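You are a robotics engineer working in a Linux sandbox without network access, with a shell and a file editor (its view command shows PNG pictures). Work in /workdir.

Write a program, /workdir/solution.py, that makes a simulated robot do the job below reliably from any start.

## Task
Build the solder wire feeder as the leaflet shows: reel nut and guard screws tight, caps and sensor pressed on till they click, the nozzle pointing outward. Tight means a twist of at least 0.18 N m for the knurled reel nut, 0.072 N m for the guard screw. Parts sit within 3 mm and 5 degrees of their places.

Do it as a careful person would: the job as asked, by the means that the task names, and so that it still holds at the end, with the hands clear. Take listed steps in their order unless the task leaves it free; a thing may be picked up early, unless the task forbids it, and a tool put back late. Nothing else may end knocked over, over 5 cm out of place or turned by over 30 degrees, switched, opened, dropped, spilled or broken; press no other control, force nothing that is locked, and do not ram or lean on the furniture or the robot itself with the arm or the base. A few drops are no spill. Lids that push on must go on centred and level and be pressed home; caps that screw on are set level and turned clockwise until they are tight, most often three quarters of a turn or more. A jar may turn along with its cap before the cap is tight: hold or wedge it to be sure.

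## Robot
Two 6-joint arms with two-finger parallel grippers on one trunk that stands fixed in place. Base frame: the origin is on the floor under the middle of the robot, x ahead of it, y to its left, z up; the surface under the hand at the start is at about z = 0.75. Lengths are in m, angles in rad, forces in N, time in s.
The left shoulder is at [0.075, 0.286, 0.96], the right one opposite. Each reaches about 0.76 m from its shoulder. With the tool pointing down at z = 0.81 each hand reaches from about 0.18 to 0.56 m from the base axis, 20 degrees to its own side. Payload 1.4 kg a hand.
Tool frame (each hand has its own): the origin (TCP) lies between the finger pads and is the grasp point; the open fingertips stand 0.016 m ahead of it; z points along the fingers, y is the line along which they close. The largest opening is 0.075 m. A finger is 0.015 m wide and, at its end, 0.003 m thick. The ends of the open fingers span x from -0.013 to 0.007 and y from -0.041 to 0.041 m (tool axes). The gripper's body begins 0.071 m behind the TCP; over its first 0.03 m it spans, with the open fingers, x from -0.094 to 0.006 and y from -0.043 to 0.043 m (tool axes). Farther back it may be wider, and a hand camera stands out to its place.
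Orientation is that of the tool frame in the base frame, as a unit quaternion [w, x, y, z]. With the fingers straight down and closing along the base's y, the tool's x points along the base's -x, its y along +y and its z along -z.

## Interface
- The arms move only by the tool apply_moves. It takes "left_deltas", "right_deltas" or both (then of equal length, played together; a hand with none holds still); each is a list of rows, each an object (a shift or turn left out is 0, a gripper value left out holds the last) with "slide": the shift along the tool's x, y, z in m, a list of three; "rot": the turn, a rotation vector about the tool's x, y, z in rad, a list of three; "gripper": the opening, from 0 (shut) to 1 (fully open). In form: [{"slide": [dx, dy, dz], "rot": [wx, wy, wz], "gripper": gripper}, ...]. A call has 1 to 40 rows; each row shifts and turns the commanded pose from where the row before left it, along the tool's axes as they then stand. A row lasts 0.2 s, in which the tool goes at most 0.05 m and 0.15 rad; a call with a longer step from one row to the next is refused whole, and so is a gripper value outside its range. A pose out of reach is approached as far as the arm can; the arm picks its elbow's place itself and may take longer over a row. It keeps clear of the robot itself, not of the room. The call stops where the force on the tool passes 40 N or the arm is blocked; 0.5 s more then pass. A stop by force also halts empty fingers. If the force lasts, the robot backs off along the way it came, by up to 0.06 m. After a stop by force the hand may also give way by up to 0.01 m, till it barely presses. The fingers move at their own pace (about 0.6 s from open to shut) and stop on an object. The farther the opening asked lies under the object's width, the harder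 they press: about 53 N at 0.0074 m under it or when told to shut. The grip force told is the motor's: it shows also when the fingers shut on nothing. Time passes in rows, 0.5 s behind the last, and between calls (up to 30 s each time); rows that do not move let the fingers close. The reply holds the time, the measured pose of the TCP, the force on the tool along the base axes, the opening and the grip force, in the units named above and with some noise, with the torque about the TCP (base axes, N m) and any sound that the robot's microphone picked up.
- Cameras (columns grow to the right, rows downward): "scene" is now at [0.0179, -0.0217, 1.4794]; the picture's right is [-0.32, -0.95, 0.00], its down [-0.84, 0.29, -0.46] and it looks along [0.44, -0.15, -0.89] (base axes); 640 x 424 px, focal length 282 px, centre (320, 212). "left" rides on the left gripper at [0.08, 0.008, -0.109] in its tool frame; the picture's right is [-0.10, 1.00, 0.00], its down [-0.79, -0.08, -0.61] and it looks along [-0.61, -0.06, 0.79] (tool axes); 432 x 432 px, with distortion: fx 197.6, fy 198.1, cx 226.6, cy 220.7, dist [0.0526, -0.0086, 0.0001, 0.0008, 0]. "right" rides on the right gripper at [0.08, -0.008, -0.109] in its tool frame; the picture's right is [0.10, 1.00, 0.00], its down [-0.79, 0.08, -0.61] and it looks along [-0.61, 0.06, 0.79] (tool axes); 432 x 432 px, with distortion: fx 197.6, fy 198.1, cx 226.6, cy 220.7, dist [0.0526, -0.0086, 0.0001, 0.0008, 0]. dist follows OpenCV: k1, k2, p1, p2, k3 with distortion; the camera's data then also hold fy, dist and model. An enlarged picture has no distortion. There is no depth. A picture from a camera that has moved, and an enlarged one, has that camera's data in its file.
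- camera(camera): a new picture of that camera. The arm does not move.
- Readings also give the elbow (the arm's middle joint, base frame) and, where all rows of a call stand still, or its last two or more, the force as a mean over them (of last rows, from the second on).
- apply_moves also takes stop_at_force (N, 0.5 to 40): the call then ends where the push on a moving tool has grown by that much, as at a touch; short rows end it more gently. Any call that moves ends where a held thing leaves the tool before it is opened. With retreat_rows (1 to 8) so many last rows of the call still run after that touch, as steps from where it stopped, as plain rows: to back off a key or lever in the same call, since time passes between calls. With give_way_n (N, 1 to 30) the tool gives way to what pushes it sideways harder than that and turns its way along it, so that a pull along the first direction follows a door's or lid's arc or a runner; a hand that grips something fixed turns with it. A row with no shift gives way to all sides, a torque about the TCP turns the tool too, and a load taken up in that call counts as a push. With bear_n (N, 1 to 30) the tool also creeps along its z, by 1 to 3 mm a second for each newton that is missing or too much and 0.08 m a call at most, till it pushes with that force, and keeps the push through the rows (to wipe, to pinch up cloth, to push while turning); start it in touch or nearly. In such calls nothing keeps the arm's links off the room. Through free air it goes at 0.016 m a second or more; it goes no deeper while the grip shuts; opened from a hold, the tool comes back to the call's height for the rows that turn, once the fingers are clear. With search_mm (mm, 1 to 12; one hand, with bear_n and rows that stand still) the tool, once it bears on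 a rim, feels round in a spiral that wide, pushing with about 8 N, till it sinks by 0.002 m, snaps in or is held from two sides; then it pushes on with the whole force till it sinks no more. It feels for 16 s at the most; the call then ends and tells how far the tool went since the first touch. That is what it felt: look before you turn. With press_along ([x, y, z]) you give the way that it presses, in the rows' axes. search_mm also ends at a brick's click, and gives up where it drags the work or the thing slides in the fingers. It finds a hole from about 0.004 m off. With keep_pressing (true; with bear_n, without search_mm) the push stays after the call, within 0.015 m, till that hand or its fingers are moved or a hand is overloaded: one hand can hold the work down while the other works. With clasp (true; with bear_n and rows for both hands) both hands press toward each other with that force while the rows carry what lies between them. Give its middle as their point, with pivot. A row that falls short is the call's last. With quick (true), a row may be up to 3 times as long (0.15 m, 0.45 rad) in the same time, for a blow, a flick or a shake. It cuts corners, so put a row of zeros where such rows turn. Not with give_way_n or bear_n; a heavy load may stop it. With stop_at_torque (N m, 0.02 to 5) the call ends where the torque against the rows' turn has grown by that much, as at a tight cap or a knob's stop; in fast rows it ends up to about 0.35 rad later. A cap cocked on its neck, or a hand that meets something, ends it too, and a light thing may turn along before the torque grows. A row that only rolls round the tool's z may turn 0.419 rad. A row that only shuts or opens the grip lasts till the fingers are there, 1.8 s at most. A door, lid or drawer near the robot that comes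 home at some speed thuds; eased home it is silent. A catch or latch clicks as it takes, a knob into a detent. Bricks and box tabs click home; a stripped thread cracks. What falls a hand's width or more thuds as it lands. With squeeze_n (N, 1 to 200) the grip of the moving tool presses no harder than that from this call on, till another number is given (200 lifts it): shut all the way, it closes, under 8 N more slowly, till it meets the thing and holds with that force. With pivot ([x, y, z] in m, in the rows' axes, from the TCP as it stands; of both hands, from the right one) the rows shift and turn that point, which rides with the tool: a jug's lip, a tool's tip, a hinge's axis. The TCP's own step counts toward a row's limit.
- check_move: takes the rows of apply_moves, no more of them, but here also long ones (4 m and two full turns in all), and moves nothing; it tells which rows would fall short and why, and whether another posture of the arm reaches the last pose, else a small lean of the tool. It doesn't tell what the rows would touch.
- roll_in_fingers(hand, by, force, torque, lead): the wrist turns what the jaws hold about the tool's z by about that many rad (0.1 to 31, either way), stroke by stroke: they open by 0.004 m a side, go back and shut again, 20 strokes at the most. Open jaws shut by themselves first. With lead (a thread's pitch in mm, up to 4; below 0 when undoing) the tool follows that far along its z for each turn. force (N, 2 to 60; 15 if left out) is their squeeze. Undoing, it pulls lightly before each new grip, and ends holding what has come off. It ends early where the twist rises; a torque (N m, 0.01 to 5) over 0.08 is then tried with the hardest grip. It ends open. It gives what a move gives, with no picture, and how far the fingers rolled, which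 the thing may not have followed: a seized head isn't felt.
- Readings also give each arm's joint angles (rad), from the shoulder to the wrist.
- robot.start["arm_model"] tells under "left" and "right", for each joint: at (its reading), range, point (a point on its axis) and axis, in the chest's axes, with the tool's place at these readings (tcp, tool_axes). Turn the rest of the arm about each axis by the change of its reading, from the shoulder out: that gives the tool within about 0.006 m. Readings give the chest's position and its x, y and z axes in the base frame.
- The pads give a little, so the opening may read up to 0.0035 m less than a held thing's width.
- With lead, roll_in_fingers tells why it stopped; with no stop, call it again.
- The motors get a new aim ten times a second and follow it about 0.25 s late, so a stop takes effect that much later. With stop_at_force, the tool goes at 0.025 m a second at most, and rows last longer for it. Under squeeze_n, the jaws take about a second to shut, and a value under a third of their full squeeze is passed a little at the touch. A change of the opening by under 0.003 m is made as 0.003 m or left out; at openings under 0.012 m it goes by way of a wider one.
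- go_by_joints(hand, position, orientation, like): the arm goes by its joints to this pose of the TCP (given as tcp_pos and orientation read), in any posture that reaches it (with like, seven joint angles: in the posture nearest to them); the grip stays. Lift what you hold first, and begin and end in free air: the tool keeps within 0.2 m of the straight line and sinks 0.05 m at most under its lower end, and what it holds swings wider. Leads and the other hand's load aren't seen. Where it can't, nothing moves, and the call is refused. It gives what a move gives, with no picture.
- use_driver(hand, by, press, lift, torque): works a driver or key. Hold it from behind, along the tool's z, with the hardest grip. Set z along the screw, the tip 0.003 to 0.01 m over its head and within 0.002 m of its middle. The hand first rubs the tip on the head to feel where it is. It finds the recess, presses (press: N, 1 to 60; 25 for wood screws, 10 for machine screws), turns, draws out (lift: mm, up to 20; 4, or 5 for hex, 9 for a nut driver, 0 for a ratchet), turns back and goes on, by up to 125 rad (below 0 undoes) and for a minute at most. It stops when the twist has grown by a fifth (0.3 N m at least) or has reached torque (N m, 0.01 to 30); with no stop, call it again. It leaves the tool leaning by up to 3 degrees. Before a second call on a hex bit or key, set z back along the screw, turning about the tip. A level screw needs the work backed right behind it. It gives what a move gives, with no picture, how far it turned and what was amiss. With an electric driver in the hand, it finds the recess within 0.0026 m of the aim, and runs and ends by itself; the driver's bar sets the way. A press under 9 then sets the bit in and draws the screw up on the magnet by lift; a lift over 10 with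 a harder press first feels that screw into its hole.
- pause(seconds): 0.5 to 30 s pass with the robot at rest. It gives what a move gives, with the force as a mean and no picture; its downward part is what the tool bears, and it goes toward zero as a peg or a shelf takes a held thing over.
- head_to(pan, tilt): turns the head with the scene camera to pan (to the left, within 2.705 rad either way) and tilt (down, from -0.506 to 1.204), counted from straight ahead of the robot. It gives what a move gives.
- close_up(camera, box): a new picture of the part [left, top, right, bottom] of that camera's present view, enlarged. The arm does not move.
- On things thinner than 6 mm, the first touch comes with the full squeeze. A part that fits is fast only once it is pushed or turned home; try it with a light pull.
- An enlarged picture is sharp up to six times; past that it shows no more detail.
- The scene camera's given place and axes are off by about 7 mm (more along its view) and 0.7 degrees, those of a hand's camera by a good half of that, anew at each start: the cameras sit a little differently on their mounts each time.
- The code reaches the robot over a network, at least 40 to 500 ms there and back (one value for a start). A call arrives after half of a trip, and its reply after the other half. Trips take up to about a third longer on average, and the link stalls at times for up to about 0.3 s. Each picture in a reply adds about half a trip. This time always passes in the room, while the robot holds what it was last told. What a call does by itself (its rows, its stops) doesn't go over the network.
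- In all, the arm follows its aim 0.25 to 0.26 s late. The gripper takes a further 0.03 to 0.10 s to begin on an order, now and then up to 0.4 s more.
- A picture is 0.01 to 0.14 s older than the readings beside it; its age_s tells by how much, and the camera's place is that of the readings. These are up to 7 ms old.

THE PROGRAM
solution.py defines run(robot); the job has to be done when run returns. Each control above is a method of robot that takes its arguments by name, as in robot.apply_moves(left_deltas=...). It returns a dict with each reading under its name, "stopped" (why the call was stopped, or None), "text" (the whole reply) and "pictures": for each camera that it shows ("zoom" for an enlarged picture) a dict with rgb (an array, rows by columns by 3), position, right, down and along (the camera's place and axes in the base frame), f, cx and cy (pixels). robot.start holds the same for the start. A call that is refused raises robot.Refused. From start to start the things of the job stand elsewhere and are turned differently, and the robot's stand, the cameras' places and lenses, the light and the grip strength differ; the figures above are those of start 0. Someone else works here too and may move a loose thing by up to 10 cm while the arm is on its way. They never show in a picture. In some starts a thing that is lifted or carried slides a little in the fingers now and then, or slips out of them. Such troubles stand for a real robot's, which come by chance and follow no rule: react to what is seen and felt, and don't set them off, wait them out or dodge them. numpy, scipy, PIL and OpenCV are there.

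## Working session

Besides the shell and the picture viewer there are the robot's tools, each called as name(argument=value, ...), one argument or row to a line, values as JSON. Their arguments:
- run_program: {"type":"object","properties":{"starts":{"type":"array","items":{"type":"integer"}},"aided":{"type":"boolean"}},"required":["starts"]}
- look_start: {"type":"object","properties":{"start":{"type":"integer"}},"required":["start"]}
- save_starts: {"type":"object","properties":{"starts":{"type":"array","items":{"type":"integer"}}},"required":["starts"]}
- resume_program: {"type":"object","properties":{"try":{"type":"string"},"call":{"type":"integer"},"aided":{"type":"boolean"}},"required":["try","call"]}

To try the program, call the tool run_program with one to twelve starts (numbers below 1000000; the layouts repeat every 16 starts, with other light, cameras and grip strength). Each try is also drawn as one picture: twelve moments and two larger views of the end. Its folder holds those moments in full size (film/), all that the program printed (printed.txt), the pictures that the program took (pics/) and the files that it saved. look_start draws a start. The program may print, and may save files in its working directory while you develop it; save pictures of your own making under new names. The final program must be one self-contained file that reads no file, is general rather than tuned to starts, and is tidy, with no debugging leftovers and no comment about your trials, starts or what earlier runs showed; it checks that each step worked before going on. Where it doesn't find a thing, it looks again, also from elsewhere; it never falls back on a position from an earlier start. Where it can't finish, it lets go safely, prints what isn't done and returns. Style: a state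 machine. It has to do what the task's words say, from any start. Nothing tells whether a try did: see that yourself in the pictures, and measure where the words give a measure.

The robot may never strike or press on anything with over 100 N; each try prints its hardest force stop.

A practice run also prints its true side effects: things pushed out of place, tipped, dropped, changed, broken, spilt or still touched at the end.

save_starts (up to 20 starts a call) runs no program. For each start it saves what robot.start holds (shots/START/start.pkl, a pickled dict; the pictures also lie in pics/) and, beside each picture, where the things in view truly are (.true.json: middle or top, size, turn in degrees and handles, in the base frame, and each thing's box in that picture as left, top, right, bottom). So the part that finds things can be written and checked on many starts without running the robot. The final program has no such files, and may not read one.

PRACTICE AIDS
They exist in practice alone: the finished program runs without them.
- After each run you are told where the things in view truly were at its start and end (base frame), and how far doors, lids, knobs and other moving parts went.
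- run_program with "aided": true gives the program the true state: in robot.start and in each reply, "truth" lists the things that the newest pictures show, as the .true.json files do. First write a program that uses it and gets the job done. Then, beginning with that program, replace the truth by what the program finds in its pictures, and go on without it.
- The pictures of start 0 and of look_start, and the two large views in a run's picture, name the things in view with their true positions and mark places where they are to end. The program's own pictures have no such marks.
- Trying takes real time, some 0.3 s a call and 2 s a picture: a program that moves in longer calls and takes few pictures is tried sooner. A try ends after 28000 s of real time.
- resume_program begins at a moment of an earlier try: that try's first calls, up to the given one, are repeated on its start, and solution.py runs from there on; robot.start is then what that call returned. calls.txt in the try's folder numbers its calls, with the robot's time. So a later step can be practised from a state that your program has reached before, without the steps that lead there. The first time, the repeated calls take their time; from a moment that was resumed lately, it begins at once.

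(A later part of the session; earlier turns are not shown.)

```bash
cd /workdir; cat src/h_plan.py
```

```text
# ---------------------------------------------------------------- planning the moves of a part

TILTS = radians([-30, -20, -10, 0, 10, 20, 28, 35, 40, 44])
FINGER_GAP = 4.5 * MM
PICK_RISE = 0.035
STAGING_COST = 2.5


def pinch(centre, azimuth, tilt, tips, lean=0.0, opening=0.0):
    """Tool poses that have the ends of the pads about a point and the lowest fingertip at that height."""
    tool = rz(azimuth) @ rx(lean) @ pointing(0, tilt)
    across = np.clip(1.5 + 6.5 * np.asarray(tilt), -3, 6.3)[..., None] * MM
    tool[..., :3, 3] = centre - across * tool[..., :3, 0] - 15 * MM * tool[..., :3, 2]
    tool[..., 2, 3] += tips - apply(tool, fingers(opening, FINGERTIP))[..., 2].min(-1)
    return tool


class Grips:
    """The ways to hold a kind of part in one rest: tool poses in the part's frame, the widths held and their costs."""

    def __init__(self, kind, up):
        self.kind, self.up, self.rest = kind, up, kind.resting(up)
        tools, widths, tolls = [], [], []
        for rank, line, width, place in kind.closings(up):
            centre = apply(self.rest, place)
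            tips = max(centre[2] - 5 * MM, 0.8 * MM)
            for side, tilt in product((pi / 2, -pi / 2), TILTS):
                tool = inv(self.rest) @ pinch(centre, heading(self.rest[:3, :3] @ line) + side, tilt, tips)
                if not kind.shape.juts_into(apply(tool, fingers(width + 2 * MM))):
                    tools.append(tool)
                    widths.append(width)
                    tolls.append((0, 0.2, 1)[min(rank, 2)] + 4 * (kind is SCREW) * max(tilt - 0.35, 0))
        self.poses, self.widths, self.tolls = np.array(tools).reshape(-1, 4, 4), np.array(widths), np.array(tolls)

    def set_down(self, up):
        """Which grips can stand the part in that rest, and the part's poses as they let go, leaning if need be."""
        rest, chosen, leaning = self.kind.resting(up), [], []
        for index, tool in enumerate(rest @ self.poses):
            tilt = np.arctan2(-tool[2, 0], -tool[2, 2])
            lean = tilt - np.clip(tilt, TILTS[0], max(TILTS[-1], 0.7 + tool[2, 3] / 0.15))
            frame = pose(rot(lean * tool[:3, 1])) @ rest
            if abs(tool[2, 1]) < 0.05 and abs(lean) < 0.6 * self.kind.steadiness(up, tool[:3, 1]) + 1e-3:
                chosen.append(index)
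                leaning.append(grounded(self.kind.shape, frame, 0.0))
        return np.array(chosen, int), np.array(leaning).reshape(-1, 4, 4)


class Move:
    """One carry: the arm, its grip, and where the part goes; rest is how it will lie if that is on the bench.

    askew is a pose from which the fingers take the part at a slant, so that it shifts as they close."""

    def __init__(self, cost, arm=None, grip=None, width=0.0, goal=None, rest=None, askew=None):
        self.cost, self.arm, self.grip, self.width = cost, arm, grip, width
        self.goal, self.rest, self.askew = goal, rest, askew

    @property
    def opening(self):
        return self.width + 2 * FINGER_GAP

    @property
    def approach(self):
        return self.grip if self.askew is None else self.askew


class Planner:
    """Finds the next carry that brings a part to one of its goals, by way of spots on the bench where needed.

    barred lists the poses, as (arm, tool pose), at which something has gone wrong."""

    def __init__(self, arms, relief, kind, goals, rise, spots, barred=()):
        self.arms, self.relief, self.kind, self.goals, self.rise = arms, relief, kind, goals, rise
        self.spots, self.barred = spots, barred

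    def cost(self, arm, tools, opening, rise):
        cost = self.relief.cost(arm, tools, opening, rise)
        for other, tool in self.barred:
            alike = (norm(tools[..., :3, 3] - tool[:3, 3], axis=-1) < 0.02) & (norm(tools - tool, axis=(-2, -1)) < 0.5)
            cost += 1.5 * alike * (other is arm)
        return cost

    def costs(self, arm, frames, grips, rise, chosen=slice(None)):
        """Per frame of the part and per grip."""
        tools, widths = frames @ grips.poses[chosen], grips.widths[chosen]
        cost = np.full(tools.shape[:2], np.inf)
        for width in np.unique(widths):
            same = widths == width
            cost[:, same] = self.cost(arm, tools[:, same], width + 2 * FINGER_GAP, rise)
        return cost + grips.tolls[chosen] / 2 + 0.25 * np.arccos(-tools[..., 2, 2].clip(-1, 1))

    def mounting(self, arm, grips):
        """Per grip, the best move that ends at a goal."""
        if not len(self.goals):
            return [Move(np.inf)] * len(grips.poses)
        cost = self.costs(arm, self.goals[:, None], grips, self.rise)
        tilts = np.arccos(-(self.goals[0] @ grips.poses)[:, 2, 2].clip(-1, 1))
        cost += self.kind.tilt_cost * tilts ** 2 + self.want_of_turn(cost)
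        return [Move(column.min(), arm, grip, width, self.goals[column.argmin()])
                for column, grip, width in zip(cost.T, grips.poses, grips.widths)]

    def want_of_turn(self, cost):
        """What it costs at each goal that the hand can't turn on clockwise from there, as the nut needs."""
        return (self.kind is NUT) * np.mean([np.roll(cost, k, axis=0) > 3 for k in range(1, 10)], axis=0) * 3

    def places(self, up):
        same_all_round = self.kind.folds == ROUND and abs(up[2]) > 0.9
        yaws = rz(radians(np.arange(0, 1 if same_all_round else 60 if self.kind.folds == 6 else 360, 20)))
        return np.array([shift(*spot) @ yaw for spot in self.spots for yaw in yaws])

    def plan(self, frame):
        """The first move of the cheapest way from that pose."""
        ups = self.kind.rests_from(frame[2, :3])
        grips = [Grips(self.kind, up) for up in ups]
        onward = {(arm, 0): self.mounting(arm, grips[0]) for arm in self.arms}
        here = {arm: self.costs(arm, frame[None, None], grips[0], PICK_RISE)[0] for arm in self.arms}

        def best():
            cost, move = min(((cost + move.cost, move) for arm in self.arms
                              for cost, move in zip(here[arm], onward[arm, 0])),
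                             key=lambda one: one[0], default=(np.inf, Move(np.inf)))
            return Move(cost, move.arm, move.grip, move.width, move.goal, move.rest)

        if best().cost > STAGING_COST + 1 and len(self.spots):
            onward.update({(arm, k): self.mounting(arm, grips[k]) for arm in self.arms for k in range(1, len(ups))})
            self.add_staging(grips, onward)
        return best()

    def add_staging(self, grips, onward):
        """Improve the moves onward from each grip by those that set the part down and take it anew."""
        places = [self.places(one.up) for one in grips]
        take = {(arm, k): self.costs(arm, (places[k] @ one.rest)[:, None], one, PICK_RISE)
                for arm in self.arms for k, one in enumerate(grips)}
        puts = []
        for (k, one), (j, other) in product(enumerate(grips), repeat=2):
            chosen, leaning = one.set_down(other.up)
            if len(chosen) and (j == k or other.up[2] > one.up[2] + 0.1):
                lean = np.arccos((leaning[:, 2, :3] @ other.up).clip(-1, 1))
                for arm in self.arms:
                    cost = take[arm, k] if j == k else self.costs(arm, places[j][:, None] @ leaning, one, PICK_RISE, chosen)
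                    puts.append((arm, k, j, chosen, leaning, cost + STAGING_COST + 2 * lean))
        for _ in range(3):
            worth = [np.min([(take[arm, k] + [move.cost for move in onward[arm, k]]).min(1, initial=np.inf)
                             for arm in self.arms], axis=0) for k in range(len(grips))]
            for arm, k, j, chosen, leaning, cost in puts:
                for index, frame, column in zip(chosen, leaning, cost.T + worth[j]):
                    if column.min() < onward[arm, k][index].cost:
                        place = places[j][column.argmin()]
                        onward[arm, k][index] = Move(column.min(), arm, grips[k].poses[index], grips[k].widths[index],
                                                     place @ frame, place @ grips[j].rest)

    def snatch(self, frame):
        """The best grip, askew and leaning if need be, that merely gets the part out of an awkward place.

        For this the relief has to include the part itself."""
        random, level, moves = np.random.default_rng(len(self.barred)), self.relief.level, [Move(np.inf)]
        closings = self.kind.closings(self.kind.rests_from(frame[2, :3])[0])
        height, count = apply(frame, self.kind.shape.cloud)[:, 2].max() - level, 100000 // len(closings)
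        for (rank, line, width, place), spare in product(closings, np.array([-3, 2, 9]) * MM):
            centre, opening = apply(frame, place), min(width + spare + 2 * FINGER_GAP, FULLY_OPEN)
            azimuth = heading(frame[:3, :3] @ line) + random.choice((pi / 2, -pi / 2), count)
            yaw, lean = random.normal(0, (0.4, 0.2), (count, 2)).T
            tilt = random.uniform(TILTS[0] - 0.1, TILTS[-1] + 0.1, count).clip(TILTS[0], TILTS[-1])
            tips = level + 0.8 * MM + 0.6 * height * random.random(count) ** 2
            tools = pinch(centre, azimuth + yaw, tilt, tips, lean, opening)
            upper = (tips - level + (opening + width) / 2 * sin(abs(lean))) / height
            toll = np.where((upper < 0.62) & (abs(yaw) < 0.8), 2 * abs(yaw) + 3 * abs(lean) + 6 * upper ** 2, np.inf)
            for arm in self.arms:
                cost = self.cost(arm, tools, opening, PICK_RISE) + toll
                k = cost.argmin()
                grip = inv(frame) @ pinch(centre, azimuth[k], tilt[k], tips[k])
                moves.append(Move(cost[k] + 2 * STAGING_COST + 0.3 * rank + 0.5 * (spare < 0), arm, grip, width + spare,
                                  askew=inv(frame) @ tools[k]))
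        return min(moves, key=lambda move: move.cost)

    def mount_as_held(self, move):
        """The best move to a goal with the part as it now sits in the fingers."""
        arm, grip = move.arm, inv(move.arm.held)
        tools = self.goals @ grip
        cost = self.cost(arm, shift(z=2 * MM) @ tools, move.opening, self.rise)
        cost += self.want_of_turn(cost) + [gap(tool, move.goal @ move.grip)[1] for tool in tools]
        return Move(cost.min(), arm, grip, move.width, self.goals[cost.argmin()])

    def put_down(self, move, up):
        """The best move that sets the part on the bench as it now sits in the fingers; it lay with that axis up."""
        arm, shape, moves = move.arm, self.kind.shape, [Move(np.inf)]
        places = np.array([shift(*spot) @ yaw for spot in self.spots for yaw in rz(radians(np.arange(0, 360, 20)))])
        for tilt, rest in product(TILTS, self.kind.rests_from(up)) if len(places) else ():
            tool = pointing(0, tilt)
            cloud, middle = apply(tool @ arm.held, shape.cloud), apply(tool @ arm.held, shape.middle)
            low = min(cloud[:, 2].min(), apply(tool, FINGER)[:, 2].min() - MM)
            tools = places @ shift(-middle[0], -middle[1], -low) @ tool
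            cost = self.cost(arm, tools, move.opening, PICK_RISE) + 4 * norm(tools[:, :3, 3] - arm.tool[:3, 3], axis=1)
            goal = tools[cost.argmin()] @ arm.held
            lying = turned(goal, pose(turn_onto(goal[:3, :3] @ rest, UP)), apply(goal, shape.middle))
            lying = grounded(shape, lying, self.relief.level)
            moves.append(Move(cost.min() + 8 * gap(goal, lying)[1], arm, inv(arm.held), move.width, goal, lying))
        return min(moves, key=lambda one: one.cost)


class Turning:
    """The longest clockwise stroke that an arm can make, at one tilt, about the vertical through a point."""

    def __init__(self, arm, relief, point, width, tilt):
        self.arm, self.point, self.width, self.tool = arm, point, width, pinch(2 * MM * UP, 0, tilt, 0)
        self.opening, self.done, self.snug = width + 2 * FINGER_GAP, 0.0, False
        step = radians(5)
        azimuths = -step * np.arange(72)
        free = relief.cost(arm, shift(*point + 4.5 * MM * UP) @ rz(azimuths) @ self.tool, self.opening, 0.025) < 2.5
        runs = [np.argmin(np.r_[np.roll(free, -k), False]) for k in range(72)]
        reach = step * (max(runs) - 1)
        self.span = min(reach - 2 * step, radians(200))
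        self.first = azimuths[np.argmax(runs)] - (reach - self.span) / 2
        self.worth = self.span - abs(tilt) if self.span > 0.3 else -np.inf

    def at(self, angle, rise=0.0):
        return shift(*self.point + rise * UP) @ rz(self.first - angle) @ self.tool

    def angle(self):
        """How far into the stroke the hand stands."""
        return wrap(self.first - heading((self.arm.tool @ inv(self.tool))[:, 0]) - self.span / 2) + self.span / 2

    def arc(self, angles, rises):
        return self.arm.nearest(np.array([self.at(*place) for place in zip(np.linspace(*angles, 24), np.linspace(*rises, 24))]))


def free_spots(relief, bench, radius, count=12):
    """Places on the bench with room for a part, spread over where the hands work best."""
    x, y = np.meshgrid(np.arange(0.22, 0.53, 0.01), np.arange(-0.56, 0.5, 0.01))
    spots = np.c_[x.ravel(), y.ravel(), 0 * x.ravel() + relief.level]
    taken = relief.layers[6] > relief.level + MM
    room = cv2.distanceTransform(np.uint8(~taken), cv2.DIST_L2, 5) * relief.CELLS[6]
    room = room[tuple(np.int32((spots[:, :2] - relief.CORNER) / relief.CELLS[6]).T)] - radius
    inland = np.array([cv2.pointPolygonTest(np.float32(bench[:, :2]), spot[:2], True) for spot in spots]) - radius
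    worth = room.clip(None, 0.05) + inland.clip(None, 0.06) / 2 - norm((spots[:, :2] - (0.3, 0)) * (0.3, 0.1), axis=1)
    worth[(room < 0.008) | (inland < 0.02)] = -np.inf
    chosen = []
    while len(chosen) < count and worth.max() > -np.inf:
        chosen.append(spots[worth.argmax()])
        worth[norm(spots - chosen[-1], axis=1) < 0.07] = -np.inf
    return chosen
```

```bash
cd /workdir; cat src/g_room.py
```

```text
# ---------------------------------------------------------------- keeping clear

def finger_points():
    """Points on the two faces of the finger on the +y side, with the jaws shut."""
    points = []
    for z in (16, 13, 9, 4, -1, -6, -11, -17, -23, -29, -35, -41, -48, -56):
        back = np.interp(z, (-56, -40, -11, 4, 16), (-64, -51, -28, -16.5, -3.3))
        thick = np.interp(z, (-56, -40, -11, 16), (38, 20, 8, 3))
        points += [(x, y, z) for x in np.linspace(back, 7.4, int((7.4 - back) / 6.5) + 2) for y in (0, thick)]
    return np.array(points) * MM


def box_points(low, high):
    """Points on the faces of a box."""
    grid = np.stack(np.meshgrid(*(np.linspace(a, b, int((b - a) / 17) + 2) for a, b in zip(low, high))), -1)
    points = grid.reshape(-1, 3)
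    return points[((points == low) | (points == high)).any(1)] * MM


FINGER = finger_points()
FINGERTIP = FINGER[FINGER[:, 2] > 15 * MM]
BODY = np.vstack([box_points((-90, -40, -105), (4, 40, -71)), box_points((-90, -40, -52), (-60, 40, -52)),
                  box_points((-72, -28, -240), (-16, 28, -120)), box_points((76, -20, -135), (102, 20, -109)),
                  box_points((10, -10, -135), (70, 10, -135))])
WRIST_MOTOR = np.vstack([along_x(circle(74, x, sides=10), -74) for x in (45, 65, 85, 105)]) * MM
UNDERSIDE = np.vstack([circle(100, 0, sides=8), circle(70, -35, sides=6), (0, 0, -50)]) * MM
LINE_OF_SIGHT = np.linspace((10, 0, -12), (70, 0, -110), 14) * MM
TRUNK = Shape([block(390, 800, 0, 140, (-40, 0)), block(240, 500, 0, 700, (-120, 0))] +
              [cylinder(100, 0, 260, (60, y), sides=12) for y in (300, -300)], spacing=200)
TRUNK_POSE = shift(z=0.75)
WRIST_BALLS = np.array([(-44, 0, -200, 90), (-44, 0, -130, 102), (-75, 30, -80, 30), (-75, -30, -80, 30),
                        (-25, 0, -35, 51), (89, 0, -122, 25)]) * MM


def fingers(opening, points=FINGER):
    return np.vstack([(points + (0, opening / 2, 0)) * (1, side, 1) for side in (1, -1)])


def limb_points(arm, joints):
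    """Points on the undersides of the wrist and of the front of the forearm."""
    forearm, wrist, _ = links(arm.side, joints)
    middles = np.concatenate([apply(forearm, np.outer((0.4, 0.6, 0.8, 1), FOREARM)),
                              apply(wrist, np.outer((0.5, 1), -WRIST_DROP * UP))], -2)
    undersides = (middles[..., None, :] + UNDERSIDE).reshape(len(joints), 6 * len(UNDERSIDE), 3)
    return np.hstack([undersides, apply(wrist, WRIST_MOTOR)])


def slabs_of(things):
    """Each solid of each thing as its outline from above and the height of its top."""
    solids = [apply(frame, solid) for shape, frame, *_ in things for solid in shape.corners]
    return [(cv2.convexHull(np.float32(solid[:, :2]))[:, 0], solid[:, 2].max()) for solid in solids]


def slabs_of_clutter(view, mask, level):
    """Unknown patches in a picture, taken for heaps with steep sides."""
    mm = view.scale(view.on_level(view.size / 2, level)) * MM
    mask = grown(grown(mask, -3 * mm), 3 * mm)
    inside = cv2.distanceTransform(np.uint8(mask), cv2.DIST_L2, 3) / mm
    depths = 0, 5, 10, 20, 35, 55, 80, 110, 140
    return [(view.on_level(line[::3], level)[:, :2], level + 2.2 * upper * MM)
            for depth, upper in zip(depths, depths[1:]) for line in blobs(inside > depth, 20)]


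class Relief:
    """How high things stand, on grids that widen them by 1, 3, 6, 12 and 24 mm."""

    CORNER, EXTENT = np.array([-0.1, -0.85]), np.array([1.1, 1.6])
    CELLS = {1: MM, 3: MM, 6: 2 * MM, 12: 4 * MM, 24: 8 * MM}

    def __init__(self, level, slabs):
        self.level, self.layers = level, {}
        for margin, cell in self.CELLS.items():
            heights = np.full(np.int32(self.EXTENT / cell), level + (margin > 6) * 4 * MM, np.float32)
            for outline, top in sorted(slabs, key=lambda slab: slab[1]):
                cv2.fillPoly(heights, [np.int32((outline - self.CORNER) / cell)[:, ::-1]], float(top + margin * MM / 2))
            self.layers[margin] = cv2.dilate(heights, disc(round(margin * MM / cell)))

    def height(self, points, margin):
        layer = self.layers[margin]
        i, j = (((points[..., k] - self.CORNER[k]) / self.CELLS[margin]).astype(np.int32).clip(0, layer.shape[k] - 1)
                for k in (0, 1))
        return layer[i, j]

    def hit(self, points, margin):
        """For each cloud of points, whether one of them is within that margin of something."""
        return (self.height(points, margin) > points[..., 2]).any(-1)

    def crowding(self, tools, opening):
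        """What it costs to have the gripper at each pose: nothing in the open, endless in a collision."""
        cost = np.zeros(len(tools))
        for points, tolls in ((BODY, {6: np.inf, 12: 2.0, 24: 0.3}), (fingers(opening), {1: np.inf, 3: 1.0, 6: 0.3}),
                              (LINE_OF_SIGHT, {1: 1.0})):
            for chosen in np.array_split(np.flatnonzero(cost < np.inf), len(tools) // 1000 + 1):
                cloud = apply(np.float32(tools[chosen]), points)
                for margin, toll in tolls.items():
                    cost[chosen] += np.where(self.hit(cloud, margin), toll, 0)
        return cost

    def cost(self, arm, tools, opening, rise):
        """What it costs that arm to come down to each pose from that much above it."""
        flat = tools.reshape(-1, 4, 4)
        cost = np.maximum(strain(arm, flat), strain(arm, shift(z=rise) @ flat))
        reached = cost < np.inf
        cost[reached] += self.crowding(flat[reached], opening)
        clear = cost < np.inf
        limbs = limb_points(arm, arm.solve(flat[clear]))
        cost[clear] += np.where(self.hit(limbs, 12), np.inf, self.hit(limbs, 24))
        return cost.reshape(tools.shape[:-2])

    def roomy(self, tool, opening):
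        """That opening, made wider if the fingers stay well clear of everything at that pose."""
        wider = np.minimum(opening + np.array([10, 5]) * MM, FULLY_OPEN)
        return next((one for one in wider if not self.hit(apply(shift(z=4 * MM) @ tool, fingers(one)), 6)), opening)

    def route(self, arm, goal, opening):
        """Legs of joint angles to the goal's: up, across and down, no higher and no farther drawn in than needed."""
        ends, best = np.array([arm.joints, goal]), (np.inf, None)
        load = apply(arm.held, arm.holding.shape.point[::5]) if arm.holding else np.zeros((0, 3))
        hand = np.vstack([fingers(opening), load])
        drawn_in = np.c_[ends[:, 0], [PARKED[1:5]] * 2, ends[:, 5]]
        for stops, height in product(([], [1], [0], [0, 1]), self.level + np.array([0, 0.06, 0.085, 0.11, 0.14, 0.17, 0.2])):
            up, down = (ascent(arm, end, height) for end in ends)
            corners = [up[-1], *drawn_in[stops], down[-1]]
            across = np.vstack([np.linspace(a, b, 30) for a, b in zip(corners, corners[1:])])
            legs, hits = [up, across, down[::-1]], 0
            for leg, margins in zip(legs, ((1, 6, 6), (12, 24, 24), (1, 6, 6))):
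                tools = arm.tool_at(leg)
                for points, margin in zip((apply(tools, hand), apply(tools, BODY), limb_points(arm, leg)), margins):
                    hits += self.hit(points, margin).sum() + 20 * self.hit(points, 1).sum()
            best = min(best, (hits, [leg for leg in legs if np.ptp(leg, axis=0).max() > 0.015] or legs[1:2]),
                       key=lambda one: one[0])
            if not hits:
                break
        return best[1]


def ascent(arm, joints, height):
    """Joint angles on the way straight up from these toward that height, as far as the elbow stays bent."""
    tool = arm.tool_at(joints)
    way = arm.line(tool, shift(z=max(height - tool[2, 3], 0)) @ tool)
    way[0] = joints
    return way[way[:, 2] >= min(joints[2], 0.6)]


def room_from_trunk(arm, tools):
    """How far the wrist and the hand are from the plate under the arms and from the arm's own foot."""
    balls = apply(tools, WRIST_BALLS[:, :3])
    over_plate = norm((np.stack([balls[..., 0], abs(balls[..., 1]), balls[..., 2]], -1) - (0.165, 0.42, 0.87)).clip(0), axis=-1)
    beside_foot = norm(balls[..., :2] - shoulder(arm.side)[:2], axis=-1) - 0.051
    return (np.minimum(over_plate, beside_foot) - WRIST_BALLS[:, 3]).min(-1)


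def strain(arm, tools):
    """What it costs an arm to hold each pose: more near its limits and on the far side, endless beyond them."""
    room, clear = slack(arm.solve(tools)), room_from_trunk(arm, tools)
    cost = np.exp(-room.clip(0) / (0.1, 0.1, 0.2, 0.06, 0.3, 0.15)) @ (1, 1, 3, 1, 1, 1) + np.exp(-clear.clip(0) / 0.01)
    return np.where((room.min(-1) > 0.03) & (clear > 0.002), cost + 4 * (arm.side * tools[..., 1, 3]).clip(0), np.inf)
```

```bash
cd /workdir; cat src/j_job.py
```

```text
# ---------------------------------------------------------------- the job

PECKS = np.array([(0, 0), (1, 0), (-1, 0), (0, 1), (0, -1), (2, 0), (-2, 0)])


class Job(Cell):
    """The state machine. Each state is a method that returns the next one."""

    def __init__(self, robot):
        super().__init__(robot)
        self.todo, self.tries, self.barred, self.refuted, self.trouble = list(STEPS), Counter(), [], [], None
        self.picture = self.found = self.hiding = self.last_seen = None
        self.arm = self.part = self.move = self.turning = self.target = self.sighted = self.aside = self.shown = None

    def advance(self, state):
        try:
            return state()
        except Stuck as trouble:
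            if self.trouble:
                return self.report
            self.trouble = trouble
            return self.give_up

    @property
    def step(self):
        return self.todo[0]

    def count(self, what):
        """Count something that happens within the present step, and tell how often it has."""
        self.tries[len(self.todo), what] += 1
        return self.tries[len(self.todo), what]

    def attempt(self, failure, most):
        count = self.count(failure)
        if count > most:
            raise Stuck(failure.format(self.step.kind.name))
        return count

    def wanted(self):
        """How many parts of each kind have to be lying about."""
        kinds = Counter(step.kind for step in dict.fromkeys(self.todo) if step not in self.fitted)
        return kinds - Counter(arm.holding for arm in self.arms)

    def missing(self):
        return self.wanted() - Counter(part.kind for part in self.loose)

    def planner(self, part):
        relief = self.relief(part)
        spots = free_spots(relief, self.bench, part.kind.shape.radius)
        return Planner(self.arms, relief, part.kind, self.step.goals(self.chassis), self.step.rise, spots, self.barred)

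    def best_move(self, part):
        planner = self.planner(part)
        frame = grounded(part.kind.shape, part.pose, self.level)
        move = planner.plan(frame)
        if move.cost == np.inf:
            planner.relief = self.relief()
            move = planner.snatch(frame)
        return move

    def still_holds(self):
        return self.arm.width > self.move.width - 4 * MM

    def carry(self, rise):
        """Carry the held part to that height over its goal and see how it sits in the fingers; true if all went well."""
        arm, tool = self.arm, self.move.goal @ inv(self.arm.held)
        if self.still_holds() and not self.go(arm, shift(z=rise) @ tool):
            self.barred += [(arm, tool)] * self.still_holds()
            return False
        if self.still_holds():
            self.sight_held(arm)
        return self.still_holds()

    def let_go(self, rise):
        arm = self.arm
        arm.glide(arm.tool, trust=0.0)
        arm.grip(self.relief().roomy(arm.tool, self.move.opening))
        arm.holding = None
        arm.glide(arm.tool_at(ascent(arm, arm.joints, arm.tool[2, 3] + rise)[-1]))

    # ---- states: finding out where things are

    def begin(self):
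        rows = {arm.name + "_deltas": arm.rows([np.linspace(arm.joints, PARKED, 30)]) for arm in self.arms}
        count = max(map(len, rows.values()))
        self.link("apply_moves", **{key: some + [{}] * (count - len(some)) for key, some in rows.items()})
        self.link("head_to", **HEAD)
        for arm in self.arms:
            arm.aim = arm.read
            if not (arm.find_camera() or arm.find_camera()):
                raise Stuck("a hand's camera doesn't show its fingers")
        return self.survey

    def survey(self):
        """Take the whole bench in from the head, and find the chassis there."""
        self.attempt("the chassis or the {} isn't found", 8)
        for arm in self.arms:
            self.park(arm)
        self.picture = self.scene_picture()
        coarse, fine = self.from_above(self.picture)
        self.bench = bench_outline(fine, self.level)
        if self.stand is None:
            stand = find_tool_stand(coarse, fine, self.level)
            self.stand = stand.pose if stand and stand.quality > 0.4 else None
        before = None if self.hiding is None else self.chassis
        found = find_chassis(coarse, fine, self.level, self.assembly(), self.on_bench(), before)
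        if found.quality < 0.55:
            return self.survey
        if before is not None and np.less(gap(found.pose, before), (0.006, 0.03)).all():
            return self.take_stock
        self.found = found.pose
        self.calibration.place_chassis(found.pose, 0.012, 0.02)
        unknown = fine.cover([self.bench]) & ~fine.green & ~fine.mask(self.things(), 8)
        self.clutter = slabs_of_clutter(fine, unknown, self.level)
        return self.calibrate if before is None else self.take_stock

    def calibrate(self):
        """See the chassis from several postures of each arm, which shows how arms and head are really set."""
        deck = apply(self.chassis, rectangle(200, 80, DECK + 8) * MM)
        for arm in self.arms:
            earlier = []
            for _ in range(6):
                goal, _ = self.vantage(arm, deck, earlier)
                if goal is None or len(earlier) == 3:
                    break
                self.go(arm, goal)
                if self.sight_chassis(arm, apply(self.chassis, CHASSIS.cloud), 0.02 if earlier else 0.045) is not None:
                    earlier.append(arm.joints)
            if not earlier:
                return self.survey
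        self.scene_fix = self.chassis @ inv(self.found) @ self.scene_fix
        if self.stand is not None:
            self.stand = self.chassis @ inv(self.found) @ self.stand
        return self.take_stock

    def take_stock(self):
        """Find the loose parts in the head's picture; known ones that it doesn't show are kept in mind."""
        _, view = self.from_above(self.picture)
        known, self.loose, self.picture, self.bench = self.loose, [], None, bench_outline(view, self.level)
        found, left = find_parts(view, list(self.wanted()), self.bench, self.things())
        found = [(score - 0.25 * sum(norm(frame[:2, 3] - spot[:2]) < 0.02 for spot in self.refuted), Part(kind, frame))
                 for score, kind, frame in found]
        for part in [part for score, part in sorted(found, key=lambda one: -one[0]) if score > 0.4] + known:
            if self.missing()[part.kind] and all(norm(part.middle - other.middle) > 0.012 for other in self.loose):
                self.loose.append(part)
        self.clutter = slabs_of_clutter(view, left, self.level)
        points, odds = self.hiding_places(view, left)
        if self.last_seen is not None:
            odds *= 1 + 20 * np.exp(-(norm(points[:, :2] - self.last_seen[:2], axis=1) / 0.1) ** 2)
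        self.hiding = points, odds
        return self.search

    def search(self):
        """Look with a hand's camera for what the head's has missed."""
        points, odds = self.hiding
        if not self.missing() or any(arm.holding for arm in self.arms) or not (odds > 0.02).any():
            return self.choose
        sample = points[self.random.choice(len(points), 300, p=odds / odds.sum())]
        close = norm(sample[:, None] - sample, axis=-1) < 0.07
        sample = sample[close[close.sum(1).argmax()]][:40]
        (goal, shown), arm = max(((self.vantage(arm, sample), arm) for arm in self.arms), key=lambda one: one[0][1].sum())
        odds[norm(points[:, None] - sample, axis=-1).min(1) < 0.015] *= 0.4
        if not shown.any():
            return self.search
        self.go(arm, goal)
        view = arm.look(sample[shown], 0.025)
        patch = circle(0.26, self.level, sample[shown].mean(0), 12)
        found, _ = find_parts(view, list(self.missing()), patch, arm.in_hand() + self.things())
        for score, kind, frame in found:
            if self.missing()[kind] and score > 0.5:
                self.loose.append(Part(kind, frame))
        seen = view.holds(view.pixel(points), 25) & (norm(points - patch.mean(0), axis=1) < 0.12)
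        for shape, frame, _ in arm.in_hand() + self.things():
            seen[seen] = ~shape.hides(apply(inv(frame), view.eye), apply(inv(frame), points[seen]), 3 * MM)
        odds[seen] *= 0.02
        return self.search

    # ---- states: bringing a part to its place

    def choose(self):
        if not self.todo:
            return self.finish
        if self.step in self.fitted:
            return self.fasten
        if self.arm and self.arm.holding:
            return self.replan
        plans = [(self.best_move(part), part) for part in self.loose if part.kind is self.step.kind]
        if not plans:
            return self.survey
        self.move, self.part = min(plans, key=lambda plan: plan[0].cost)
        if self.move.cost == np.inf:
            self.attempt("the {} can't be reached", 3)
            return self.doubt
        self.arm = self.move.arm
        return self.pick

    def pick(self):
        self.attempt("the {} can't be picked up", 20)
        part, move, arm, expected = self.part, self.move, self.arm, self.part.pose
        relief, goal = self.relief(part), grounded(part.kind.shape, part.pose, self.level) @ move.approach
        opening = relief.roomy(goal, move.opening) if move.askew is None else move.opening
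        if not self.go(arm, shift(z=PICK_RISE) @ goal, opening):
            return self.miss
        view = self.sight_part(arm, part, 0.014, self.level + MM, 3.5 * MM)
        if view is None:
            self.barred.append((arm, goal))
            return self.doubt
        distance, angle = gap(expected, part.pose)
        goal = grounded(part.kind.shape, part.pose, self.level + MM) @ move.approach
        if angle > 0.2 or distance > 0.003 and self.relief(part).cost(arm, goal[None], opening, 0.0)[0] > move.cost + 1:
            return self.choose
        there = self.reach_round(arm, part, move.approach, view)
        off = inv(arm.tool) @ part.pose @ move.approach
        if not there or arm.grip(0, squeeze_n=200) < 2.5 * MM:
            return self.miss
        if move.askew is None and abs(arm.width + MM - move.width) > 2.5 * MM:
            return self.miss
        arm.holding, move.width = part.kind, arm.width + MM
        arm.held = shift(off[0, 3], 0, off[2, 3]) @ ry(rotvec(off)[1]) @ inv(move.grip)
        self.loose.remove(part)
        arm.glide(shift(z=PICK_RISE) @ arm.tool)
        return self.set_aside if move.goal is None else self.show if move.rest is None else self.stage

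    def doubt(self):
        """The part isn't where it was thought to be, or not to be had there: look again, less ready to believe it."""
        self.loose.remove(self.part)
        self.refuted.append(self.part.middle)
        self.last_seen = self.part.middle
        return self.survey

    def miss(self):
        """Back away from a grip that didn't work out, and prefer others from now on."""
        self.barred.append((self.arm, self.part.pose @ self.move.approach))
        self.let_go(PICK_RISE)
        return self.choose

    def lost(self):
        self.arm.holding, self.last_seen = None, self.arm.tool[:3, 3]
        return self.survey

    def replan(self):
        """The part has slid in the fingers or the chassis has moved: go on from there, if the hand can."""
        if not self.still_holds():
            return self.lost
        move = self.planner(self.part).mount_as_held(self.move)
        if move.cost == np.inf:
            return self.set_aside
        self.move = move
        return self.hover

    def set_aside(self):
        if not self.still_holds():
            return self.lost
        self.attempt("the {} can't be put down", 8)
        move = self.planner(self.part).put_down(self.move, self.part.pose[2, :3])
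        if move.cost == np.inf:
            raise Stuck("there is no room to put the %s down" % self.part.kind.name)
        self.move = move
        return self.stage

    def stage(self):
        """Set the part down on the bench, to take it anew."""
        arm, move = self.arm, self.move
        if not self.carry(0.02):
            return self.set_aside
        if np.greater(gap(inv(arm.held), move.grip), (0.005, 0.12)).any():
            return self.set_aside
        arm.glide(shift(z=0.007) @ move.goal @ inv(arm.held))
        arm.touch_down()
        print("put", delta(arm.tool @ arm.held, move.goal), arm.reading("ft_force"))
        self.let_go(PICK_RISE)
        self.loose.append(Part(self.part.kind, move.rest))
        return self.finish if self.trouble else self.choose

    def show(self):
        """A screw is too small for the hand's camera to tell how it sits, so the head has a look from the side."""
        arm = self.arm
        if self.step.kind is SCREW and self.still_holds():
            self.sight_profile(arm)
        self.shown = arm.held
        return self.replan if np.greater(gap(inv(arm.held), self.move.grip), (0.005, 0.08)).any() else self.hover

    def hover(self):
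        """Hold the part over its place and look at both."""
        self.attempt("the {} can't be brought over its place", 40)
        arm, step, move = self.arm, self.step, self.move
        self.target = inv(self.chassis) @ move.goal
        if not self.carry(step.rise):
            return self.replan
        if step.kind is SCREW and gap(arm.held, self.shown)[0] > 2 * MM and self.count("slid") < 5:
            return self.show
        self.sighted, self.aside = self.sight_guard(arm, step) if step.kind is SCREW else (self.sight_place(arm, step), np.zeros(3))
        if self.sighted is None:
            return self.survey
        if self.aside is None:
            self.attempt("the guard isn't seen on its posts", 3)
            return self.set_aside
        needed = self.sighted @ self.target @ inv(arm.held)
        return self.replan if np.greater(gap(needed, move.goal @ move.grip), (0.005, 0.08)).any() else self.insert

    def insert(self):
        """Lower the part onto its place; each further try aims a little to another side."""
        arm, step, clicks = self.arm, self.step, self.link.clicks
        tries = self.attempt("the {} won't go on", 3 * len(PECKS)) - 1
        across = unit((self.sighted @ self.target @ inv(arm.held))[:3, 1] * (1, 1, 0))
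        aside = self.aside + step.play * PECKS[tries % len(PECKS)] @ [np.cross(across, UP), across]

        def tool(height):
            return shift(*aside + (height - step.release) * UP) @ self.sighted @ self.target @ inv(arm.held)

        def height():
            print("  at", delta(arm.tool, tool(step.release)), arm.reading("ft_force"))
            return arm.tool[2, 3] - tool(0)[2, 3] + FLEX * max(arm.push, 0)

        if not arm.settle(tool(step.entry + 3 * MM), 0.6 * MM, 1.5 * MM, 4):
            self.barred.append((arm, tool(step.release)))
            return self.replan
        if step.kind is SCREW:
            arm.glide(tool(step.release), 0.07, 0.0)
            height()
            return self.steer
        arm.glide(tool(max(step.entry - 8 * MM, step.release - 3 * MM)), 0.07, 0.0)
        entered = height() < step.entry + (2 if step.shallow else -3) * MM
        if entered and step.entry - step.release > 9 * MM:
            arm.glide(tool(step.release - 3 * MM), 0.14, 0.0)
        if step.clicks and self.link.clicks == clicks and self.still_holds():
            arm.press(18 + 5 * (tries // len(PECKS)))
            height()
            arm.press(4)
        seated = self.link.clicks > clicks if step.clicks else entered and height() < step.release + 4 * MM
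        if not self.still_holds():
            return self.release
        if seated and (step is not REEL_NUT or self.thread_catches()):
            return self.release
        return self.withdraw

    def steer(self):
        """The guard gives way to a screw that enters off its middle: steer the screw till the guard sits true."""
        arm, step, depth = self.arm, self.step, 0
        for _ in range(4):
            chassis, off = self.sight_guard(arm, step)
            if off is None or not self.still_holds():
                break
            depth = step.place(chassis, step.entry)[2, 3] - (arm.tool @ arm.held)[2, 3]
            print("   depth", depth)
            if depth < 1.5 * MM:
                break
            if depth > 2.5 * MM and not off.any():
                return self.release
            arm.settle(shift(*-off + (depth + step.release - step.entry) * UP) @ arm.tool, 0.5 * MM, MM, 2)
        return self.withdraw if self.still_holds() and (depth < 1.5 * MM or not arm.is_held_down()) else self.release

    def thread_catches(self):
        """Turn the nut on as far as the hand can, and try it with a light pull."""
        arm, angles = self.arm, radians(np.arange(0, 181, 5))
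        tools = turned(arm.aimed, rz(-angles), (arm.tool @ arm.held)[:3, 3])
        free = self.relief().cost(arm, shift(z=5 * MM) @ tools, self.move.opening, 0.025) < 3
        tools[:, 2, 3] -= self.step.pitch * angles / (2 * pi)
        count = 3 + np.argmin(np.r_[free[3:], False])
        arm.play(arm.rows([arm.nearest(tools[:count])], 0.6) + STILL, 0.0, stop_at_torque=self.step.torque / 2)
        print("  caught after", 5 * count, arm.tool[2, 3] - (self.sighted @ self.target @ inv(arm.held))[2, 3], arm.reading("ft_force"))
        return arm.is_held_down()

    def withdraw(self):
        """Lift a part that didn't go on; after a round of tries it is put down to be taken anew."""
        arm, step = self.arm, self.step
        arm.glide(shift(z=(self.sighted @ self.target)[2, 3] + step.rise - (arm.tool @ arm.held)[2, 3]) @ arm.aimed, 0.3, 0.0)
        return self.show if self.tries[len(self.todo), "the {} won't go on"] % len(PECKS) else self.set_aside

    def release(self):
        self.let_go(self.step.rise)
        self.fitted[self.step] = self.target
        return self.check

    def check(self):
        """See that the part sits where it should by now, from elsewhere too if need be."""
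        step, arm, tightened = self.step, self.arm, self.step.pitch and self.todo.count(self.step) == 1
        chassis, seen = self.sight_fitted(arm, step)
        if seen is None:
            goal, _ = self.vantage(arm, apply(self.chassis @ self.fitted[step], step.kind.shape.cloud[::7]) + 3 * MM * UP)
            if goal is not None and self.go(arm, goal):
                chassis, seen = self.sight_fitted(arm, step)
        if chassis is None:
            self.todo.pop(0)
            return self.survey
        if seen is None:
            return self.gone
        off = (seen - self.fitted[step])[:3, 3]
        astray = off[2] > (3 if step.pitch else 4.5) * MM and not step.clicks
        if step is GUARD_PLATE:
            astray = norm(off[:2]) > 1.8 * MM or off[2] > 3.5 * MM or gap(seen, self.fitted[step])[1] > 0.07
        elif step.kind is SCREW and not tightened:
            astray = off[2] > 0 or np.any(self.sight_guard(arm, step)[1])
        if astray and self.count("astray") <= 2:
            self.sighted, self.target = chassis, seen
            return self.fasten if tightened else self.retake
        self.todo.pop(0)
        return self.choose

    def retake(self):
        """Take hold again of a part that sits askew in its place."""
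        arm, tool = self.arm, self.sighted @ self.target @ inv(self.arm.held)
        self.go(arm, shift(z=self.step.rise) @ tool, self.move.opening)
        arm.settle(tool, 1.3 * MM, MM)
        arm.grip(0, squeeze_n=200)
        if self.step.pitch and arm.is_held_down():
            self.let_go(self.step.rise)
            self.todo.pop(0)
            return self.choose
        arm.holding = self.step.kind
        del self.fitted[self.step]
        return self.withdraw

    def gone(self):
        """The part isn't in its place: it has to be found and set on again."""
        if self.step.pitch and self.todo.count(self.step) == 1:
            self.todo.insert(0, self.step)
        self.last_seen = (self.chassis @ self.fitted.pop(self.step))[:3, 3]
        return self.survey

    # ---- states: tightening

    def fasten(self):
        """Bring the open fingers round a screw's head or the nut."""
        self.attempt("the {} can't be gripped to turn it", 6)
        step, relief = self.step, self.relief(self.step)
        point, width = step.place(self.chassis, step.floor)[:3, 3], step.kind.holds[0][1]
        turning = max((Turning(arm, relief, point, width, tilt) for arm, tilt in product(self.arms, TILTS)),
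                      key=lambda one: one.worth)
        if turning.worth == -np.inf:
            raise Stuck("the %s can't be reached to turn it" % step.kind.name)
        self.turning, self.arm, arm = turning, turning.arm, turning.arm
        print("  turning", arm.name, round(degrees(turning.span)), tilt_of(turning.tool))
        self.go(arm, turning.at(0, 0.03), turning.opening)
        self.sighted = self.sight_place(arm, step)
        if self.sighted is None:
            return self.survey
        turning.point = step.place(self.sighted, step.floor)[:3, 3]
        if norm(turning.point - point) > 0.006:
            return self.fasten
        arm.settle(turning.at(0, 0.007), 1.2 * MM, 2 * MM)
        if step.kind is SCREW:
            floor = arm.touch_down()
            print("  floor", floor - turning.point[2], arm.reading("ft_force"))
            turning.point[2] = floor + 1.2 * MM
            arm.glide(turning.at(0, 2.5 * MM))
        return self.stroke

    def stroke(self):
        """Turn clockwise once: briskly while it runs free, slowly and with the full grip once it is snug."""
        step, turning, arm = self.step, self.turning, self.arm
        self.attempt("the {} won't come tight", 12 + int(24 * pi / turning.span))
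        arm.settle(turning.at(0), 1.0 * MM, 0.5 * MM)
        if abs(arm.grip(0, squeeze_n=200 if turning.snug else step.squeeze) - turning.width + MM) > 2 * MM:
            arm.grip(turning.opening)
            arm.glide(turning.at(0, 0.03))
            return self.fasten if self.sight_fitted(arm, step)[1] is not None or self.count("unseen") < 3 else self.gone
        span, pace, share = (min(turning.span, 0.9), 0.2, 1.0) if turning.snug else (turning.span, 0.9, 0.6)
        sink = 0.5 * MM + step.pitch * span / (2 * pi)
        arm.play(arm.rows([turning.arc((0, span), (0, -sink))], pace), 0.0, stop_at_torque=share * step.torque)
        angle, resists = turning.angle(), "torque" in (self.link.reply["stopped"] or "")
        turning.done += angle
        print("  turned %.0f of %.0f" % (degrees(angle), degrees(turning.done)), resists, "w%.1f" % (arm.width * 1000),
              (arm.tool - turning.at(angle))[:3, 3] * 1000, arm.reading("ft_force"), arm.reading("torque") * 100)
        tight, turning.snug = turning.snug and resists, resists
        legs = [turning.arc((angle, angle), (0, 4 * MM)), turning.arc((angle, 0), (4 * MM, 4 * MM))]
        arm.play([{"gripper": turning.opening / FULLY_OPEN}] + arm.rows(legs))
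        if not tight:
            return self.stroke
        arm.glide(turning.at(0, 0.03))
        self.fitted[step] = step.place(np.eye(4), step.seat)
        return self.check

    # ---- states: the end

    def give_up(self):
        return self.set_aside if self.arm and self.arm.holding else self.finish

    def finish(self):
        for arm in self.arms:
            self.park(arm)
        return self.report

    def report(self):
        if self.todo:
            undone = [("tighten the " if step in self.fitted or step in self.todo[:k] else "fit the ") + step.kind.name
                      for k, step in enumerate(self.todo)]
            print(f"Stopped: {self.trouble}. Not done: {', '.join(undone)}.")
        else:
            print("The feeder is built.")


def run(robot):
    job = Job(robot)
    state = job.begin
    while state:
        state = job.advance(state)
```

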